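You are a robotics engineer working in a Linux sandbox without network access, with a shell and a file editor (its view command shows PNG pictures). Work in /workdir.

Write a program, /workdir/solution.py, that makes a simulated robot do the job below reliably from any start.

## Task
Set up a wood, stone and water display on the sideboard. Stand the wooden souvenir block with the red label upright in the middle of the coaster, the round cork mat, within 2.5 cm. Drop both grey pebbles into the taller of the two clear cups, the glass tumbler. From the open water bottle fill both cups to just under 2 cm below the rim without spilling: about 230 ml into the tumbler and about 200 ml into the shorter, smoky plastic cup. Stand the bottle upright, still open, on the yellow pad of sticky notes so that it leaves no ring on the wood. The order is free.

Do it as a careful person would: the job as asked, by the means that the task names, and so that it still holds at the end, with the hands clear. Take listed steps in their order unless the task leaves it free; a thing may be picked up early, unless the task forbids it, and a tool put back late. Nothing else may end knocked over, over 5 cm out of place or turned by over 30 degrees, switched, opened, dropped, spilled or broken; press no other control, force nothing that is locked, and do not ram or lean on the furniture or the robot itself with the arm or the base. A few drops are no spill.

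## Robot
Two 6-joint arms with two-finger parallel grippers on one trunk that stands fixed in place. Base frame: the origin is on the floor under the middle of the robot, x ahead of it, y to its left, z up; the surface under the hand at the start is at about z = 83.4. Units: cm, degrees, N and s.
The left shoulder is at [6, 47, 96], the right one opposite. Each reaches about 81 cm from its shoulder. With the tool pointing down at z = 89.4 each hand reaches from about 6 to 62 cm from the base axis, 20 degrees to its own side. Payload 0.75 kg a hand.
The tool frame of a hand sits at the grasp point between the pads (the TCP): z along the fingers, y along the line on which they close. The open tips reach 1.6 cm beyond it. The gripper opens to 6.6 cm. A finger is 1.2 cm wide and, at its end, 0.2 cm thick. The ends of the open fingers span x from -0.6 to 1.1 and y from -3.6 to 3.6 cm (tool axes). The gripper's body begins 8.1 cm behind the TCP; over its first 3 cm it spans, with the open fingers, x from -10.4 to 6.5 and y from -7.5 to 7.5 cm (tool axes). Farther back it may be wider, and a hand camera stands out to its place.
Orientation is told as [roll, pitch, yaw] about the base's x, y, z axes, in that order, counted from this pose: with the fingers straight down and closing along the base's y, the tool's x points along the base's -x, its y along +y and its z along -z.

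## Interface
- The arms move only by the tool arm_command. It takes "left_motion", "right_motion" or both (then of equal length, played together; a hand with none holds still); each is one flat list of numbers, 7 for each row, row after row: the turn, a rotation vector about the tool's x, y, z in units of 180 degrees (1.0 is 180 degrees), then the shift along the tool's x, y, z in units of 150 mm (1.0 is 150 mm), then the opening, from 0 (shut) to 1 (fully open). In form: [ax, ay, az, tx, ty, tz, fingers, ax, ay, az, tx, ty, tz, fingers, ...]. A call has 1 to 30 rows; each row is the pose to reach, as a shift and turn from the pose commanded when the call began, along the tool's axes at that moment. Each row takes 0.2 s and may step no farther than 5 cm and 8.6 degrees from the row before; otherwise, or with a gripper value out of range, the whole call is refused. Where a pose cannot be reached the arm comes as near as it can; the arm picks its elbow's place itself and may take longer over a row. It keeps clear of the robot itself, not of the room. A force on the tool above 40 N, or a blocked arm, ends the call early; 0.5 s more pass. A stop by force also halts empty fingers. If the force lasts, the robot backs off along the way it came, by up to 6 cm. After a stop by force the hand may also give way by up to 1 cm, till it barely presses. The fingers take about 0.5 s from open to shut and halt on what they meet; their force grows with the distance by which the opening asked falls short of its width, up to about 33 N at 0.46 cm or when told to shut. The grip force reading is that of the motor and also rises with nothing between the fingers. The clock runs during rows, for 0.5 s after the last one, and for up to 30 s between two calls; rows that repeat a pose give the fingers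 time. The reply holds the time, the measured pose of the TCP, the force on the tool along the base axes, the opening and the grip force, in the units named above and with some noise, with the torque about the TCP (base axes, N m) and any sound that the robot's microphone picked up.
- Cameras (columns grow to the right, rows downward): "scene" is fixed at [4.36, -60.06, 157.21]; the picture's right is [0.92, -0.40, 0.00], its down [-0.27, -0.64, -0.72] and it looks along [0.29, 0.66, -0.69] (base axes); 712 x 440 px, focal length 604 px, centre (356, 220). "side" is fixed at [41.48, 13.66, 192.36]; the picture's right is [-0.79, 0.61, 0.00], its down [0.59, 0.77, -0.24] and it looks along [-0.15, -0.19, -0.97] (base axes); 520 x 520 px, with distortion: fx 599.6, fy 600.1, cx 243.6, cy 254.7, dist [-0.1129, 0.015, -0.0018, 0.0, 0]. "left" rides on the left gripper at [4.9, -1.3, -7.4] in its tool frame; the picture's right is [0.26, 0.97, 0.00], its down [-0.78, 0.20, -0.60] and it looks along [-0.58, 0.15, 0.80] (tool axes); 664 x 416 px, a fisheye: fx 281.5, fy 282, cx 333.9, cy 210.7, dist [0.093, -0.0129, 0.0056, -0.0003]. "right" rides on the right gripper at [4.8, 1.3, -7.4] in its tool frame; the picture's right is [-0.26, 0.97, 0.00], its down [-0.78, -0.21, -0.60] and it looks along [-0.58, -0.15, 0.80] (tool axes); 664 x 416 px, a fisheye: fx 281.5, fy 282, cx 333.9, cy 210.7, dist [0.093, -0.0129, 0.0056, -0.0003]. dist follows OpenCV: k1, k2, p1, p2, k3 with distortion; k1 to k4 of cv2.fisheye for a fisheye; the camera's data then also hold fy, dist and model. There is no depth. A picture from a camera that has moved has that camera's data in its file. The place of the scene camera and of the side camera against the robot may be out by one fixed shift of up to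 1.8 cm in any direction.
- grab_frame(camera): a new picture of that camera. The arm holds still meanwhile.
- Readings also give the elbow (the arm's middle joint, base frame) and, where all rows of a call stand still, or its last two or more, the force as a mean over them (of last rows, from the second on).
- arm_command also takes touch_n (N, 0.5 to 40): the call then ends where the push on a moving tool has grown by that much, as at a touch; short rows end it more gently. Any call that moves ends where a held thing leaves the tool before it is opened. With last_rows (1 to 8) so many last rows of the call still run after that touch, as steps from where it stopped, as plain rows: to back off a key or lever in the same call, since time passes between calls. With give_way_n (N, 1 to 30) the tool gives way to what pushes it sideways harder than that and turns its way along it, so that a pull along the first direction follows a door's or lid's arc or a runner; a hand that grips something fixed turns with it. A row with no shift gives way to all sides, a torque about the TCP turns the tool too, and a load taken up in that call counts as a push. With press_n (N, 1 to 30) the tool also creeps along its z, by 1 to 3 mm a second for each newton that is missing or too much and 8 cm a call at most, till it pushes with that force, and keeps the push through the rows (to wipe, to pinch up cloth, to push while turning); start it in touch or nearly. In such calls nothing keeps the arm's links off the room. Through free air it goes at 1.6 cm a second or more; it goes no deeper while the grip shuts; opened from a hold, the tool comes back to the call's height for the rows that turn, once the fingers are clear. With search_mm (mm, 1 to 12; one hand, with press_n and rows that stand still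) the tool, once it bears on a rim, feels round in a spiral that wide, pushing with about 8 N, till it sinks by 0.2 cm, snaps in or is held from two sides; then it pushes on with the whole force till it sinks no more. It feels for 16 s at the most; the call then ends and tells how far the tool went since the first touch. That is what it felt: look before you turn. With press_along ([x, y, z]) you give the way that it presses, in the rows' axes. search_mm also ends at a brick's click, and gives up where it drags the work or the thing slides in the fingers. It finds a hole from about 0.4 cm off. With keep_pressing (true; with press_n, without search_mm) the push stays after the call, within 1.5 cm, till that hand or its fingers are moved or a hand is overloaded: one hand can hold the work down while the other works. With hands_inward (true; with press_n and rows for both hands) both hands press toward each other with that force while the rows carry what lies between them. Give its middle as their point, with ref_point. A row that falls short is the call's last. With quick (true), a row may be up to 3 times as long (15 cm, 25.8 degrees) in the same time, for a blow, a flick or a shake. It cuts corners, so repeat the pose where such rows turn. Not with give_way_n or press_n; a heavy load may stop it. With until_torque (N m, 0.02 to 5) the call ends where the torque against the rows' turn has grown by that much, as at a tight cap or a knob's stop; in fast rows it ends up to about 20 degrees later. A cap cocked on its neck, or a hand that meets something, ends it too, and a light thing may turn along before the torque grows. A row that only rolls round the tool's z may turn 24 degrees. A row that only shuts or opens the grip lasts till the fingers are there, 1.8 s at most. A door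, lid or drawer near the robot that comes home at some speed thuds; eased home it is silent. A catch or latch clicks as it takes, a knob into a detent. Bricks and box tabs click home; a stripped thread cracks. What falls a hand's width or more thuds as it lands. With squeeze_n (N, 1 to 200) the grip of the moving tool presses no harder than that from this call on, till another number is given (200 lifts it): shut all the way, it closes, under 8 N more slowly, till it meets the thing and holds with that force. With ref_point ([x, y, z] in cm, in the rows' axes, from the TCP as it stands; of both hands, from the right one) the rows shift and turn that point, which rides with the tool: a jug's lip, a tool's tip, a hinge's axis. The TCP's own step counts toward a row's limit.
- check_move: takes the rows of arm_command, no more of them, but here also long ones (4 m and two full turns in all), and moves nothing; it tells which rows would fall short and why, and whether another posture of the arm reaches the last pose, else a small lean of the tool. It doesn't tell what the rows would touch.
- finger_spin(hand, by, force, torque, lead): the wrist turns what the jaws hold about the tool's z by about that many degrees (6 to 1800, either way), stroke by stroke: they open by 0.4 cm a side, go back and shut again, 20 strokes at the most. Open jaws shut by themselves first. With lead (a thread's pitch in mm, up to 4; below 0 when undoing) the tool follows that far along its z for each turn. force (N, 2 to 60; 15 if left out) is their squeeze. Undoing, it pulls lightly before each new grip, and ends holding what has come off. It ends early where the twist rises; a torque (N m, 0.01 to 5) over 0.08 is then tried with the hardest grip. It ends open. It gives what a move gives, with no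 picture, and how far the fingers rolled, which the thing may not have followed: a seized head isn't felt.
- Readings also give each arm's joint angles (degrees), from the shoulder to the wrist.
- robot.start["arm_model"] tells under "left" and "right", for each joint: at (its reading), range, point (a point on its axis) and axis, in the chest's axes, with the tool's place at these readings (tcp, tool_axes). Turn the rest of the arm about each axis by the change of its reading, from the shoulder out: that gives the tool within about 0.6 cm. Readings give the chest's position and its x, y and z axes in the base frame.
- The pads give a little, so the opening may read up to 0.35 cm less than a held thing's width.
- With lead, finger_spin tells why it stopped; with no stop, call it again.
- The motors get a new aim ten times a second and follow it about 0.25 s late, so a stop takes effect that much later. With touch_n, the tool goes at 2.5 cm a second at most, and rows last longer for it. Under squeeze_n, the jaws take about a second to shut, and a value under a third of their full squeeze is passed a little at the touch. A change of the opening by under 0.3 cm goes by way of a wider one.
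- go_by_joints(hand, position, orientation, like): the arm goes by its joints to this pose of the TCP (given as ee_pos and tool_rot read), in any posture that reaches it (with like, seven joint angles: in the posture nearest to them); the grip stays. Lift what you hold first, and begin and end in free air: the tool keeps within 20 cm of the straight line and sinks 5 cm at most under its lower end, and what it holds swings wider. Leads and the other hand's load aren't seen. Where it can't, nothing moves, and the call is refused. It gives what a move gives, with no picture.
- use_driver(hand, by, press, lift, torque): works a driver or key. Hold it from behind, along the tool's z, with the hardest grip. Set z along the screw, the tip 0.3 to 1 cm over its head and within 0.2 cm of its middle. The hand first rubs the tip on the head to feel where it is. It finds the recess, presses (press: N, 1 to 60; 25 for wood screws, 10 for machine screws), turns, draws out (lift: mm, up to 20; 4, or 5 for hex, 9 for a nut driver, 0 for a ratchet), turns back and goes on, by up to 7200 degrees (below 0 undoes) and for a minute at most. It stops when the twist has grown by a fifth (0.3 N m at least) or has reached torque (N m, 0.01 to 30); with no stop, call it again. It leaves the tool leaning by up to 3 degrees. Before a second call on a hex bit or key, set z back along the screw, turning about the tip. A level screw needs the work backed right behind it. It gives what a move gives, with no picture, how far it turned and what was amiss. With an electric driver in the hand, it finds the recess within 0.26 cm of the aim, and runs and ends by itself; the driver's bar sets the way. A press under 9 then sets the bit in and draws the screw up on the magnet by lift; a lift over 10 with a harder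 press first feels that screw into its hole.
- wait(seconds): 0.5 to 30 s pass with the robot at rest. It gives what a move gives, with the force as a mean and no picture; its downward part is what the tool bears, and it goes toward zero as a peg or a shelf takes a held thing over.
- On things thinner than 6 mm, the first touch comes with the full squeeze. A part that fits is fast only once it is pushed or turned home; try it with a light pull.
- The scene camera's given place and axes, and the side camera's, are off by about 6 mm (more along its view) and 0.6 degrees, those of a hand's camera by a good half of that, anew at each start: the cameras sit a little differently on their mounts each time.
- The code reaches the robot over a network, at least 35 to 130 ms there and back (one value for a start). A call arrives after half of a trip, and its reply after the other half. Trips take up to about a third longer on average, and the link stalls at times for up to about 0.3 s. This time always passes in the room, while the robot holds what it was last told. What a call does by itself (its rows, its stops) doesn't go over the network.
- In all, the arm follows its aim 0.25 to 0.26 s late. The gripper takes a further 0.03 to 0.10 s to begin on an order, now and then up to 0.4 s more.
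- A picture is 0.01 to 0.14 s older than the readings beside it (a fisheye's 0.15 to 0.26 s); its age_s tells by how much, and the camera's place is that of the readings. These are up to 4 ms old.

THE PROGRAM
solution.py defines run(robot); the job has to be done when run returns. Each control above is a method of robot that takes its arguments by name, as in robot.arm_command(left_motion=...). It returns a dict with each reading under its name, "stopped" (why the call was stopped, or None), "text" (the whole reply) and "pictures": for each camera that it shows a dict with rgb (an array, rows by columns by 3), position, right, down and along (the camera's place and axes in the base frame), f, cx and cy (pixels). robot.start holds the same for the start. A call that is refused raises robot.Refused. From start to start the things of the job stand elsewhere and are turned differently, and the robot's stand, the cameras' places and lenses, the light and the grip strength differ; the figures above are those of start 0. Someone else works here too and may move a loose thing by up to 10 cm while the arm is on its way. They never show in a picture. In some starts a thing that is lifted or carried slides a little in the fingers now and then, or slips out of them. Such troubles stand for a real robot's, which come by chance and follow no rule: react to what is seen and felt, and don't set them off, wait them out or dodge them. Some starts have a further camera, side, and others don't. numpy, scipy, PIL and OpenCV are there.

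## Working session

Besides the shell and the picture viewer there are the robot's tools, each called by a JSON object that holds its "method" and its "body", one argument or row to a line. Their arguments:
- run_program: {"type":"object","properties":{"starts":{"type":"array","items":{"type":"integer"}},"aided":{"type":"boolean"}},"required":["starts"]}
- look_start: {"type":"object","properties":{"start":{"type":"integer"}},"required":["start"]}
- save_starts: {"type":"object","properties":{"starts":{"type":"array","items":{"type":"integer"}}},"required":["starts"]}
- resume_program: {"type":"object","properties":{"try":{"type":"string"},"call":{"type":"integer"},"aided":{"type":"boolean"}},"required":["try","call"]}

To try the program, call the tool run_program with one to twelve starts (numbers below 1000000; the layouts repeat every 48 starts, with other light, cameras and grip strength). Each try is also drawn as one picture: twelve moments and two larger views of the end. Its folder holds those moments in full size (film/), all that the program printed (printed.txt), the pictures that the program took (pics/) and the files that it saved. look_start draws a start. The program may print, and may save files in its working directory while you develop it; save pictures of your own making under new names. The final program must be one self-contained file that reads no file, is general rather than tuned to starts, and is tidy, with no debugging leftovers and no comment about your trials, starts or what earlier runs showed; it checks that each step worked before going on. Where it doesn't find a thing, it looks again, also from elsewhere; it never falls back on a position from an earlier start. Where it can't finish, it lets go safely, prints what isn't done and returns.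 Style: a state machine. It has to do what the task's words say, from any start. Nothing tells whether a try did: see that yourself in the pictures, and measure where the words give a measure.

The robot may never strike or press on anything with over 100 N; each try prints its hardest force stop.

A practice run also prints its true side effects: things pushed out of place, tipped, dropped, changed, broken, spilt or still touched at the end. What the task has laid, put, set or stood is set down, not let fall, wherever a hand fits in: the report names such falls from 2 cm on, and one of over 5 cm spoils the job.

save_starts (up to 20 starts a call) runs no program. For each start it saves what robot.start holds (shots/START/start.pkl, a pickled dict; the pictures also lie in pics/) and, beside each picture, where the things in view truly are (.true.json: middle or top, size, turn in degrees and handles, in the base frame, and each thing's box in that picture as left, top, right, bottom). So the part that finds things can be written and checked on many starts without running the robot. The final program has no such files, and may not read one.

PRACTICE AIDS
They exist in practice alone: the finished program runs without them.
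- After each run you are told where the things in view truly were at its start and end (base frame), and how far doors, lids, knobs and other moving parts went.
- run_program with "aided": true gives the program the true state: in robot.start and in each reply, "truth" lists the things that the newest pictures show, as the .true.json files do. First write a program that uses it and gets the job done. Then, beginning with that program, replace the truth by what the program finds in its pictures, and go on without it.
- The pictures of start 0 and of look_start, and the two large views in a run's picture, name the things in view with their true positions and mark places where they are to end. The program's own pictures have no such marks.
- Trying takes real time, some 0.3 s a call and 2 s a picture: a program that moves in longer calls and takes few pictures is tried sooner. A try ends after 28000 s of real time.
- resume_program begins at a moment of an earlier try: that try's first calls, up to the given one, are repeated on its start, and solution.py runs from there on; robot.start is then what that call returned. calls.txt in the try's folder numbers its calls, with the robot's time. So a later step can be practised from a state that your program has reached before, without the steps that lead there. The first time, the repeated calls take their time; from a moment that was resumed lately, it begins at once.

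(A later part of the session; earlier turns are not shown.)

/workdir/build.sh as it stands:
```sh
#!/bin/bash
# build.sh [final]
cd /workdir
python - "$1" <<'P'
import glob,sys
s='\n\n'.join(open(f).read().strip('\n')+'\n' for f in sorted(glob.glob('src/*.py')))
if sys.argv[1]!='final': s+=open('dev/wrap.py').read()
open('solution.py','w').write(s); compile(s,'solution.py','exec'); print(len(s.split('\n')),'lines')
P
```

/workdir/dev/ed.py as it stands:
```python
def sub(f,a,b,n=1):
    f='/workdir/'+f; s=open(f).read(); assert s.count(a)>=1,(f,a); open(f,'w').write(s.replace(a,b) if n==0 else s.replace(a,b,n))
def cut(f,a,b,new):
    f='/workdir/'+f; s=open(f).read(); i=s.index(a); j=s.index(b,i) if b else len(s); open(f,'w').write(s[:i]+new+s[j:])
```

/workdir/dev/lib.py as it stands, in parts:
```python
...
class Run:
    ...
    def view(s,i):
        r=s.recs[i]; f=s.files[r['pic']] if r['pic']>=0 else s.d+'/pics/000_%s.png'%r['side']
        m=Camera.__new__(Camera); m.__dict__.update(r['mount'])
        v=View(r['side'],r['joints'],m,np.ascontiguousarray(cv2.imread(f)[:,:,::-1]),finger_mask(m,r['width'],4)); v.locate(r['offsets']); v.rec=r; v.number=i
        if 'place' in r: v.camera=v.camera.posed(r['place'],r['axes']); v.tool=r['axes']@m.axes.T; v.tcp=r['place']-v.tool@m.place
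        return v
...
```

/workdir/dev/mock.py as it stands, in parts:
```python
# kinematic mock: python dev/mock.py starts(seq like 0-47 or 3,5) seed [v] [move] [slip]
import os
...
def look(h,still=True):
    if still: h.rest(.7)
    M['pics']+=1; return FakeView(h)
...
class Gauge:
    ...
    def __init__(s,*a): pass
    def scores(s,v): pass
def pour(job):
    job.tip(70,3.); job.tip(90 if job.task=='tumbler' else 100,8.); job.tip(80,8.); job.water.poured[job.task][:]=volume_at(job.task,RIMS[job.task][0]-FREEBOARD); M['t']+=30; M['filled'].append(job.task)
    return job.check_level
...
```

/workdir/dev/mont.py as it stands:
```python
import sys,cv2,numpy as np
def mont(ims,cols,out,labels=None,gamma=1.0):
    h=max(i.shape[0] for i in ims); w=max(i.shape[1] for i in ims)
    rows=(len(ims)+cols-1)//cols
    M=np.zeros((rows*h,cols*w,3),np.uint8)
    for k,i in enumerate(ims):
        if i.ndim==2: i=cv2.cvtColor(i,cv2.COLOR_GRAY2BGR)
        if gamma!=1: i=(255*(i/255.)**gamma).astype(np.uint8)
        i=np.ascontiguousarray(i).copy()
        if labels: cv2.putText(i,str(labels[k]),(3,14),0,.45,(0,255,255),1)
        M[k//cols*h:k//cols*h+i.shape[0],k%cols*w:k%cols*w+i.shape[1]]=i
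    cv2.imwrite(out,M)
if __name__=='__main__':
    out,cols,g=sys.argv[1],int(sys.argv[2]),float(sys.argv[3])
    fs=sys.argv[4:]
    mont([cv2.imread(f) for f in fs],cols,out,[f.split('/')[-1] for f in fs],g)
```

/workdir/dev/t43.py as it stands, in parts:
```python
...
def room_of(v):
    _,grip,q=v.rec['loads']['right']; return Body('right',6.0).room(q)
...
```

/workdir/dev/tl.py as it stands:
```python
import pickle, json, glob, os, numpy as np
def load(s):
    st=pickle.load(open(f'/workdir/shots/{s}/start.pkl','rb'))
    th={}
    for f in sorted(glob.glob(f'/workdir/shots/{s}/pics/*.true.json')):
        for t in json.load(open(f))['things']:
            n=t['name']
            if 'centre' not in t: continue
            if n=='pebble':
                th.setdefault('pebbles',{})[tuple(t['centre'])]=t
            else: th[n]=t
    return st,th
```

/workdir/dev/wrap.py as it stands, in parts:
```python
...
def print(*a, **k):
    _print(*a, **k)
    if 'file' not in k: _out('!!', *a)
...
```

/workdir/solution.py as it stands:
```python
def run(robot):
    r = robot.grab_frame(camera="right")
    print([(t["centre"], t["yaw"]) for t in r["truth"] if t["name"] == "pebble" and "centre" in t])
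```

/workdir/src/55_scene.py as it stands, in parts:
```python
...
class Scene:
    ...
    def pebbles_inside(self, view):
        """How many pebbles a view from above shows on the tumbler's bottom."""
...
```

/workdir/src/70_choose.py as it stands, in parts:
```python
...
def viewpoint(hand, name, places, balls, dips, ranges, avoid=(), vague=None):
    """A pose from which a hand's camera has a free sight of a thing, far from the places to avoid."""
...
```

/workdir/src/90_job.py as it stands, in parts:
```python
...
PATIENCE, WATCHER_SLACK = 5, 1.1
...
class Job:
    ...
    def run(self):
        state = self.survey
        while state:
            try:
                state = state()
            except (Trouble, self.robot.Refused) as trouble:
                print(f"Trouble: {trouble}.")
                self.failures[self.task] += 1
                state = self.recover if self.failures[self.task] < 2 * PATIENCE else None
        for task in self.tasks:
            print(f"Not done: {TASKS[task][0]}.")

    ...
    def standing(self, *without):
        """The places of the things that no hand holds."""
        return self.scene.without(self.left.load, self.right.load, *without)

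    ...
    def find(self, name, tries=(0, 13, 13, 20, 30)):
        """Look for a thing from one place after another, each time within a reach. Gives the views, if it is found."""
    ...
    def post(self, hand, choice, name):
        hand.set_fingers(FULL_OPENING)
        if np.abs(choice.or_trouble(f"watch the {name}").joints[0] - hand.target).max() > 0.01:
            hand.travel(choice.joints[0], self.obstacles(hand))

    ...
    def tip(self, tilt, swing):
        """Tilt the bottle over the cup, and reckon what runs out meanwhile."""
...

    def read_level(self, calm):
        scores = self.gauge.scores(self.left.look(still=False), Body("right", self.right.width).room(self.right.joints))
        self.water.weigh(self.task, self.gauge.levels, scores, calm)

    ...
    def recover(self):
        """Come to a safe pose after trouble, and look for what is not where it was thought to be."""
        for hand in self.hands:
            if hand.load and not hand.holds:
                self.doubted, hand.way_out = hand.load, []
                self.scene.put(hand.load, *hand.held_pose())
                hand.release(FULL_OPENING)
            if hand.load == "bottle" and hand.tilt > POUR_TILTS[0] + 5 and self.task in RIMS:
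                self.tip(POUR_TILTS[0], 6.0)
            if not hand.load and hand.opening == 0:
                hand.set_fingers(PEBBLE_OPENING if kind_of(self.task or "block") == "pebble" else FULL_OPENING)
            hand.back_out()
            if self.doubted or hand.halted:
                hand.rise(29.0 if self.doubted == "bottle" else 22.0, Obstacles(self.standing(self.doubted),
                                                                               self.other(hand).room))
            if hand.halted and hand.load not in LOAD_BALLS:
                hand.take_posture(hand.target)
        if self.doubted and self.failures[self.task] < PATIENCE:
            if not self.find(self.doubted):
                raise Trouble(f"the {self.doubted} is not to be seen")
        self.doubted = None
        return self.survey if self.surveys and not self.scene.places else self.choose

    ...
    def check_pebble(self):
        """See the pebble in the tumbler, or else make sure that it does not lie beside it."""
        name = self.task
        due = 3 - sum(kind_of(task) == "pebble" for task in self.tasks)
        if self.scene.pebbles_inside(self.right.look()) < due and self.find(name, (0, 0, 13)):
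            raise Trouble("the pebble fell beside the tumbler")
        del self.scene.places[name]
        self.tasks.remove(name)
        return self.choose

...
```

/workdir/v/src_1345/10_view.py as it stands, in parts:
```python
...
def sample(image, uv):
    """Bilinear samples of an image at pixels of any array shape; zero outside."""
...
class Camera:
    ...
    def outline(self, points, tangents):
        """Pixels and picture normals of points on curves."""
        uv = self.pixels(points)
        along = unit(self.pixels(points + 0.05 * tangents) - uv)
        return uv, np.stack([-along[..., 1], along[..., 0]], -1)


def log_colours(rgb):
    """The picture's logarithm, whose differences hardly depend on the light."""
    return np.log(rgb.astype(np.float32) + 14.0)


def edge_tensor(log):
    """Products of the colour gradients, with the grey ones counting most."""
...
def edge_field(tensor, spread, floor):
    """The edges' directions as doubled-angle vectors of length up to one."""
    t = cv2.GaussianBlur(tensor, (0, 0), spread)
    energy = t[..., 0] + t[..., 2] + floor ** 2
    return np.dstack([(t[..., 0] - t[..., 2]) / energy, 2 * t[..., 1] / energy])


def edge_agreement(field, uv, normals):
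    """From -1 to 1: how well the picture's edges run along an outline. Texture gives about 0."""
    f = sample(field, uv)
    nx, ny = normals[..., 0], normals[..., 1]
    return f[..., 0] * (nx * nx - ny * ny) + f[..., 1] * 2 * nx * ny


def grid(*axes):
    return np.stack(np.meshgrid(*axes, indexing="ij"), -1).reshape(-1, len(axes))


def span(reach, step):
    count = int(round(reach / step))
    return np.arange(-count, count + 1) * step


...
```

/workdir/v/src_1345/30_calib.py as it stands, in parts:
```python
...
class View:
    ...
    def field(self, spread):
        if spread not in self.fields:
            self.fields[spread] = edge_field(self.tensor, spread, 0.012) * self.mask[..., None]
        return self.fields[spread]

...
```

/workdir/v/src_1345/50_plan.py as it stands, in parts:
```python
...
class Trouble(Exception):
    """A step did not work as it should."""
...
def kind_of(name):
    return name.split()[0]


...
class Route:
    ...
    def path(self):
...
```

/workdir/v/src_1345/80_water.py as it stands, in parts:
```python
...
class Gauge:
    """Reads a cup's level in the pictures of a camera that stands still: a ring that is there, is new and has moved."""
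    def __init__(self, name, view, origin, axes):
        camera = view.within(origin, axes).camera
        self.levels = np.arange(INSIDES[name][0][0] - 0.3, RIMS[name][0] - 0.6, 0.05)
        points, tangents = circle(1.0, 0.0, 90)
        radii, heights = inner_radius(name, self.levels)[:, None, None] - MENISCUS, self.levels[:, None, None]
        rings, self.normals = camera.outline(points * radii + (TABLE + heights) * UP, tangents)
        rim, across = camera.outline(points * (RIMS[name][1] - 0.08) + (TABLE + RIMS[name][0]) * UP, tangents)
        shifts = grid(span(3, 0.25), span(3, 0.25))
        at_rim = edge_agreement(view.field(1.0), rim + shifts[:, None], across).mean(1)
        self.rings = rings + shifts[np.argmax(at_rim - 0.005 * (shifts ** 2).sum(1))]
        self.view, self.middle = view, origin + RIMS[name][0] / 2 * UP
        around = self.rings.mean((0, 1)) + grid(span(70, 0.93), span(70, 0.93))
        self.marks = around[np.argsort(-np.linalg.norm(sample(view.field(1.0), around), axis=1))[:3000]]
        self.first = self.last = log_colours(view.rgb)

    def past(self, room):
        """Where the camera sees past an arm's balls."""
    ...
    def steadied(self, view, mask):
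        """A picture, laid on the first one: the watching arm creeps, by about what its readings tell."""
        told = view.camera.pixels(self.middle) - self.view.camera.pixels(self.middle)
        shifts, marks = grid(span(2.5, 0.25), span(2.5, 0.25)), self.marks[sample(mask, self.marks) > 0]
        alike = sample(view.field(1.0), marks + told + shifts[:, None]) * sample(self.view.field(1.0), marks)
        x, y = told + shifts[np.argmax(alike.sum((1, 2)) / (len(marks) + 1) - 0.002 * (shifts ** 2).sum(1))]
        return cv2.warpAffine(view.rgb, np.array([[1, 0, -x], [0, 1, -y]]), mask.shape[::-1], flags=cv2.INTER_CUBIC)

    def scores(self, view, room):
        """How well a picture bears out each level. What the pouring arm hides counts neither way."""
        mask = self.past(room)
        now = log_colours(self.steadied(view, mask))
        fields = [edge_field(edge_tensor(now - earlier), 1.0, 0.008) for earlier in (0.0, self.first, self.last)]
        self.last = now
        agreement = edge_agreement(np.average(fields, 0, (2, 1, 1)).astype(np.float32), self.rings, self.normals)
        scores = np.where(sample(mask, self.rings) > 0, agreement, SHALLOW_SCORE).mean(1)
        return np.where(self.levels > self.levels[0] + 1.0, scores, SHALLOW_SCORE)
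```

```bash
cd /workdir && cat dev/t46.py; sed -n 1,200p dev/lib.py | cut -c1-220
```

```text
exec(open('/workdir/dev/t43.py').read().split("if __name__")[0])
# cache gauge scores of all pours, for replaying the filter
out={}
for d in sorted(glob.glob('runs/'+sys.argv[1])):
    if not os.path.exists(d+'/log.pkl'): continue
    R=Run(d.split('/')[1]); ev=[]; calm=[l for l in open(d+'/dev.txt') if ' level v' in l]; k=0
    for e in R.events:
        if e['kind']=='gauge': v=R.view(e['view']); G=Gauge(e['name'],v,e['origin'],e['axes']); ev.append(('gauge',e['name']))
        if e['kind']=='run': ev.append(('run',e['name'],e['args']))
        if e['kind']=='weigh':
            w=R.view(e['view']); ev.append(('weigh',e['name'],G.levels,G.scores(w,room_of(w)),'calm' in calm[k])); k+=1
    out[R.name]=ev
pickle.dump(out,open('v/pours_%s.pkl'%sys.argv[2],'wb'))
import sys,glob,pickle,json,os,time
sys.path.insert(0,'/workdir/dev')
exec(''.join(open(f).read() for f in sorted(glob.glob('/workdir/src/*.py'))))
from mont import mont
from tl import load
np.set_printoptions(precision=2,suppress=True,linewidth=170)
def reading_axes(a): return Rotation.from_euler('xyz',a,degrees=True).as_matrix()@TOOL_DOWN
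def given_mount(st,h):
    C=Camera(st['pictures'][h]); Rt=reading_axes(st[h+'_tool_rot'])
    return C.posed(Rt.T@(C.place-st[h+'_ee_pos']),Rt.T@C.axes)
def load_survey(d):
    rec=pickle.load(open(d+'/rec.pkl','rb')); st=rec[0]
    for h in('left','right'):
        j=json.load(open(f'{d}/pics/000_{h}.json')); j['rgb']=cv2.imread(f'{d}/pics/000_{h}.png')[:,:,::-1]; st['pictures'][h]=j
    return st,rec
def truth_of(s):
    _,th=load(s%48); return th
def draw(im,uv,col=(0,0,255),k=1):
    for u,v in np.reshape(uv,(-1,2)):
        if 0<=(u+.5)*k<im.shape[1]-1 and 0<=(v+.5)*k<im.shape[0]-1: im[int((v+.5)*k),int((u+.5)*k)]=col
def survey_views(d,skip=('rshut','r7','r8','l3','l4')):
    st,rec=load_survey(d); V=[]
    for h in('right','left'):
        m=given_mount(st,h); Ps=[(r['pictures'][h],r['extra']['tag']) for r in rec[1:] if h in r['pictures'] and r['extra']['tag'] not in skip]
        c=calibrate_mount(m,[p['rgb'] for p,_ in Ps[:2]]); mask=finger_mask(c,6.6,4)
        for p,tag in Ps+[(st['pictures'][h],h[0]+'s')]:
            C=Camera(p); Rt=C.axes@m.axes.T; tcp=C.place-Rt@m.place
            v=View(h,inverse(h,tcp,Rt,1)[0],c,np.ascontiguousarray(p['rgb']),mask); v.tag=tag; V.append(v)
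    return V
def ortho(V,P,stat=np.nanmedian):
    import warnings; warnings.simplefilter('ignore'); S=[]
    for v in V:
        uv=v.camera.pixels(P); im=sample(v.rgb[:,:,::-1].astype(np.float32),uv); im[~v.shows(uv)|(np.linalg.norm(P-v.camera.place,axis=-1)>60)]=np.nan; S.append(im)
    return np.nan_to_num(stat(S,0)).astype(np.uint8)
def cached_views(s):
    V=[]
    for side,j,md,rgb,mask,p,a,tag in pickle.load(open(f'/workdir/v/views{s}.pkl','rb')):
        m=Camera.__new__(Camera); m.__dict__.update(md); v=View(side,j,m,rgb,mask); v.camera=v.camera.posed(p,a); v.tag=tag
        v.tool=a@m.axes.T; v.tcp=p-v.tool@m.place; V.append(v)
    return V
LAY=pickle.load(open('/workdir/v/layouts.pkl','rb'))
def ticks(im,k,r0,c0,step=1):
    im=np.ascontiguousarray(im)
    for i in np.arange(r0%(k*step),im.shape[0],k*step):
        for j in np.arange(c0%(k*step),im.shape[1],k*step):
            cv2.circle(im,(int(j),int(i)),1+(i==r0 or j==c0),(0,255,0),-1) if (i==r0 or j==c0 or ((i-r0)%(5*k)==0 and (j-c0)%(5*k)==0)) else im.__setitem__((int(i),int(j)),(0,255,0))
    return im
def true_places(s):
    l=LAY[s%48]; P={n:np.r_[l[n],0] for n in('coaster','tumbler','cup','bottle','pad','lid','chest') if np.isfinite(l[n]).all()}
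    P['block']=np.r_[l['block']+[0,.9],0]; P['pad'][2]=np.radians(l['padyaw']); P['trophy']=np.r_[l['chest']+[-.7,-15.7],0]; P['wall']=np.array([l['chest'][0]+8.3,0,0])
    for i,p in enumerate(l['pebbles']): P[f'pebble {i+1}']=np.r_[p[0],0]
    return P
def wo(P,*n): return {k:v for k,v in P.items() if k not in n}
TRUE_NAMES = {'block': 'wooden souvenir block', 'bottle': 'water bottle', 'cup': 'clear pen cup', 'pad': 'sticky notes', 'trophy': 'brass trophy', 'chest': 'keepsake chest'}
class Run:
    def __init__(s,d):
        s.d=d=glob.glob('/workdir/runs/'+d)[0]; s.log=pickle.load(open(d+'/log.pkl','rb')); s.recs=s.log['views']; s.start=int(d.split('start')[1]); s.name=d.split('/')[-1]
        s.files=[f for f in sorted(glob.glob(d+'/pics/*.png')) if not os.path.basename(f).startswith('000')]; s.events=s.log['events']
    def view(s,i):
        r=s.recs[i]; f=s.files[r['pic']] if r['pic']>=0 else s.d+'/pics/000_%s.png'%r['side']
        m=Camera.__new__(Camera); m.__dict__.update(r['mount'])
        v=View(r['side'],r['joints'],m,np.ascontiguousarray(cv2.imread(f)[:,:,::-1]),finger_mask(m,r['width'],4)); v.locate(r['offsets']); v.rec=r; v.number=i
        if 'place' in r: v.camera=v.camera.posed(r['place'],r['axes']); v.tool=r['axes']@m.axes.T; v.tcp=r['place']-v.tool@m.place
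        return v
    def survey(s): return [s.view(i) for i,r in enumerate(s.recs) if 'place' in r]
def true_frame(v,name,near=None):
    c=[t for t in v.rec['truth'] or [] if t['name']==TRUE_NAMES.get(name,kind_of(name)) and 'centre' in t]
    if not c: return None
    near=v.rec['places'].get(name,c[0]['centre']) if near is None else near
    t=min(c,key=lambda t:flat_distance(t['centre'],near)); p=np.array(t['centre'][:2]+[t['foot_top_z'][0]],float); a=about(2,np.radians(t['yaw']+90*(name=='block')))
    if name=='block': p+=a@[0,.9,0]
    return p,a
def overlay(v,name=None,frame=None,im=None,col=(0,255,0),k=1):
    if im is None:
        im=(255*(v.rgb[:,:,::-1]/255.)**.75).astype(np.uint8); im=cv2.resize(im,None,fx=k,fy=k,interpolation=cv2.INTER_CUBIC)
    if name and frame:
        cam=v.within(*frame).camera; P,T,seen=SHAPES[kind_of(name)].contours(np.zeros((1,3)),cam.place); uv=cam.pixels(P[0][seen[0]])
        for p in uv[v.shows(uv)]: cv2.circle(im,tuple(int((c+.5)*k) for c in p),1,col,-1)
    return im
```

```bash
cd /workdir && python - <<'E'
exec(open('/workdir/dev/ed.py').read())
W='src/80_water.py'; J='src/90_job.py'
cut(W,'        rim, across = camera.outline(','        self.view, self.middle','''        rim, self.across = camera.outline(points * (RIMS[name][1] - 0.08) + (TABLE + RIMS[name][0]) * UP, tangents)
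        shifts = grid(span(3, 0.25), span(3, 0.25))
        at_rim = edge_agreement(view.field(1.0), rim + shifts[:, None], self.across).mean(1)
        shift = shifts[np.argmax(at_rim - 0.005 * (shifts ** 2).sum(1))]
        self.rings, self.rim = rings + shift, rim + shift
''')
sub(W,'''    def scores(self, view, room):''','''    def shows_rim(self, view, room):
        """Whether the cup's rim is still where the first picture has it."""
        mask = self.past(room)
        fields = edge_field(edge_tensor(log_colours(self.steadied(view, mask))), 1.0, 0.012), self.view.field(1.0)
        now, first = ((edge_agreement(field, self.rim, self.across) * sample(mask, self.rim)).sum() for field in fields)
        RATIO.append((now, first))
        return now > 0.4 * first - 3

    def scores(self, view, room):''')
E
cat > dev/t55.py <<'E'
exec(open('/workdir/dev/t43.py').read().split("if __name__")[0])
for d in sorted(glob.glob('runs/'+sys.argv[1])):
    if not os.path.exists(d+'/log.pkl') or not os.path.exists(d+'/pics'): continue
    R=Run(d.split('/')[1]); G=None; res=[]
    for e in R.events+[dict(kind='gauge',end=1)]:
        if e['kind']=='gauge':
            if G and res: a=np.array(res); print(R.name,name,'n',len(a),'first %.0f..%.0f'%(a[:,1].min(),a[:,1].max()),'true ratio min %.2f'%(a[:,0]/a[:,1]).min(),'shifted max %.2f'%(a[:,2:]/a[:,1:2]).max())
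            if 'end' in e: break
            v=R.view(e['view']); name=e['name']; G=Gauge(name,v,e['origin'],e['axes']); res=[]
        if e['kind']=='weigh' and len(res)<60 and e['view']%2:
            w=R.view(e['view']); RATIO=[]; room=room_of(w); G.shows_rim(w,room); rgb=w.rgb
            for sh in((0,14),(14,0),(-30,20)):
                w.rgb=np.roll(rgb,sh,(0,1)); G.shows_rim(w,room)
            res.append([*RATIO[0],*[r[0] for r in RATIO[1:]]])
E
python dev/t55.py '013_*'
```

```text
013_start116 tumbler n 4 first 73..73 true ratio min 0.63 shifted max 0.25
013_start116 cup n 4 first 31..34 true ratio min 0.13 shifted max 0.81
013_start117 tumbler n 5 first 68..68 true ratio min 0.90 shifted max 0.42
013_start117 cup n 20 first 15..23 true ratio min -0.10 shifted max 1.60
013_start117 cup n 15 first 47..59 true ratio min 0.83 shifted max 0.50
013_start117 cup n 15 first 42..61 true ratio min 0.89 shifted max 0.53
013_start118 tumbler n 5 first 69..69 true ratio min 0.93 shifted max 0.40
013_start118 cup n 4 first 42..43 true ratio min 0.27 shifted max 0.59
013_start119 tumbler n 4 first 65..65 true ratio min 0.91 shifted max 0.42
013_start119 cup n 4 first 29..33 true ratio min 0.43 shifted max 1.25
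013_start120 tumbler n 4 first 62..62 true ratio min 1.05 shifted max 0.30
013_start120 cup n 4 first 37..47 true ratio min 0.27 shifted max 0.42
013_start121 tumbler n 5 first 71..71 true ratio min 0.79 shifted max 0.40
013_start121 cup n 3 first 54..54 true ratio min 0.84 shifted max 0.37
013_start122 tumbler n 5 first 70..70 true ratio min 0.96 shifted max 0.34
013_start122 cup n 4 first 53..53 true ratio min 0.55 shifted max 0.77
013_start124 tumbler n 5 first 67..67 true ratio min 0.99 shifted max 0.34
013_start124 cup n 4 first 48..48 true ratio min 0.65 shifted max 0.43
013_start127 tumbler n 6 first 63..63 true ratio min 0.78 shifted max 0.33
013_start127 cup n 4 first 48..48 true ratio min 0.53 shifted max 0.37
```

```bash
cd /workdir && cp v/src_1345/80_water.py src/80_water.py && grep -H '!!' runs/01*/dev.txt | sed 's/runs.//;s/.dev.txt//' | cut -c1-130 | awk '{k=$1 $5 $6 $7 $8 $9; if(c[k]++<1) print}' | head -50
```

```text
010_start101: 65  90.3 !! Trouble: the block is not where it was.
010_start101:320 377.9 !! Trouble: the bottle is not in the middle of the pad.
010_start101:368 432.2 !! Trouble: the bottle is not in the middle of the pad.
010_start101:405 475.3 !! Trouble: the pad is not where it was.
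010_start101:461 541.8 !! Trouble: the bottle is not where it was.
010_start101:510 605.1 !! Trouble: the bottle is not in the middle of the pad.
010_start101:512 613.5 !! Not done: stand the bottle on the pad.
010_start2:298 318.1 !! Trouble: the bottle is not where it was.
010_start2:349 380.4 !! Trouble: the bottle is not where it was.
010_start2:403 442.5 !! Trouble: the bottle is not where it was.
010_start2:455 504.7 !! Trouble: the bottle is not where it was.
010_start2:508 568.4 !! Trouble: the bottle is not where it was.
010_start2:516 584.0 !! Not done: stand the bottle on the pad.
011_start105: 82 112.1 !! Trouble: the right arm stopped: stopped in row 1 (right hand): the force on the tool passed its limit at
011_start105:108 143.2 !! Trouble: the right arm stopped: stopped in row 1 (right hand): the force on the tool passed its limit at
011_start105:121 158.9 !! Trouble: the right arm stopped: stopped in row 1 (right hand): the force on the tool passed its limit at
011_start105:134 174.5 !! Trouble: the right arm stopped: stopped in row 1 (right hand): the force on the tool passed its limit at
011_start105:147 191.2 !! Trouble: the right arm stopped: stopped in row 1 (right hand): the force on the tool passed its limit at
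011_start105:160 207.1 !! Trouble: the right arm stopped: stopped in row 1 (right hand): the force on the tool passed its limit at
011_start105:178 230.9 !! Trouble: the right arm stopped: stopped in row 7 (right hand): the held thing left the tool; the command
011_start105:366 467.8 !! Not done: drop one pebble into the tumbler.
011_start106: 10  10.3 !! Trouble: the right arm stopped: stopped in row 4 (right hand): the force on the tool passed its limit at
011_start106: 22  28.0 !! Not done: stand the block on the coaster.
011_start106: 22  28.0 !! Not done: drop one pebble into the tumbler.
011_start106: 22  28.0 !! Not done: drop the other pebble into the tumbler.
011_start106: 22  28.0 !! Not done: fill the tumbler.
011_start106: 22  28.0 !! Not done: fill the plastic cup.
011_start106: 22  28.0 !! Not done: stand the bottle on the pad.
012_start109: 47  69.0 !! Trouble: no clear way for the right arm.
012_start109: 99 139.3 !! Trouble: the pebble 2 is not where it was.
012_start109:119 168.3 !! Trouble: the fingers found no hold on the pebble 2.
012_start109:124 173.6 !! Trouble: the pebble 2 is not where it was.
012_start109:169 236.8 !! Trouble: the pebble fell beside the tumbler.
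012_start109:174 247.5 !! Trouble: the pebble 2 is not where it was.
012_start109:328 417.4 !! Not done: stand the block on the coaster.
012_start109:328 417.4 !! Not done: drop the other pebble into the tumbler.
012_start110:136 186.5 !! Trouble: the pebble fell beside the tumbler.
012_start110:141 199.1 !! Trouble: the pebble 2 is not where it was.
012_start110:153 215.3 !! Trouble: the pebble 2 is not where it was.
012_start110:165 231.2 !! Trouble: the pebble 2 is not where it was.
012_start110:177 250.0 !! Trouble: the pebble 2 is not where it was.
012_start110:329 437.2 !! Trouble: the bottle is not in the middle of the pad.
012_start110:377 510.2 !! Not done: drop the other pebble into the tumbler.
012_start111:218 263.5 !! Trouble: no clear way for the right arm.
012_start111:223 268.2 !! Trouble: no clear way for the right arm.
012_start111:228 272.9 !! Trouble: no clear way for the right arm.
012_start111:233 277.8 !! Trouble: no clear way for the right arm.
012_start111:238 282.6 !! Trouble: no clear way for the right arm.
012_start111:272 328.3 !! Not done: fill the plastic cup.
012_start112:120 162.6 !! Trouble: the right arm stopped: stopped in row 2 (right hand): the held thing left the tool; the command
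```

```bash
cd /workdir && python - <<'E'
exec(open('/workdir/dev/ed.py').read())
J='src/90_job.py'
sub(J,'except (Trouble, self.robot.Refused) as trouble','except (Trouble, ValueError, self.robot.Refused) as trouble')
sub(J,'''        if self.doubted and self.failures[self.task] < PATIENCE:
            if not self.find(self.doubted):
                raise Trouble(f"the {self.doubted} is not to be seen")
        self.doubted = None
''','''        if self.doubted and self.failures[self.task] < PATIENCE and not self.find(self.doubted):
            if kind_of(self.doubted) != "pebble" or not self.pebble_is_in():
                raise Trouble(f"the {self.doubted} is not to be seen")
            self.tasks.remove(self.doubted)
            del self.scene.places[self.doubted]
        self.doubted = None
''')
sub(J,'''    def read_level(self, calm):''','''    def pebble_is_in(self, view=None):
        """Whether a view from above shows one more pebble in the tumbler than have been dropped before."""
        if not view:
            eye = viewpoint(self.right, "tumbler", self.standing(), self.left.room, [85, 75], [20, 24, 28])
            self.post(self.right, eye, "tumbler")
        still_out = sum(kind_of(task) == "pebble" for task in self.tasks)
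        return self.scene.pebbles_inside(view or self.right.look()) > 2 - still_out

    def read_level(self, calm):''')
cut(J,'        due = 3 - sum(','            raise Trouble("the pebble fell','''        if not self.pebble_is_in(self.right.look()) and self.find(name, (0, 0, 13)):
''')
M='dev/mock.py'
sub(M,'def scores(s,v): pass','def scores(s,v,room): pass')
sub(M,'job.tip(80,8.); job.water','job.tip(80,8.); job.tip(45,4.); job.water')
E
time python dev/mock.py 0-47 0 q
```

```text
 0/0 ok   t308 cpu 12 pics43 pitch10 tilt45 gap(-0.2, 'cup', 'pick_pebble', 'right') cost(15, 'grasp the pebble') 0 
 3/0 ok   t301 cpu 11 pics43 pitch 7 tilt45 gap(-0.1, 'chest', 'pick_block', 'right') cost(19, 'grasp the pebble') 0 
38/0 ok   t314 cpu 10 pics43 pitch10 tilt45 gap(-0.2, 'tumbler', 'pick_pebble', 'right') cost(8, 'grasp the pebble') 0 
failed 0 of 48
real	4m12.095s
user	8m11.373s
sys	0m5.437s
```

```bash
cd /workdir && ./build.sh && cp -r src v/src_run015; free -m | head -2; df -h /workdir | tail -1
```

```text
2086 lines
               total        used        free      shared  buff/cache   available
Mem:            3984         354        3200          13         653        3630
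/dev/vda        252G  2.2G   79G   3% /
```

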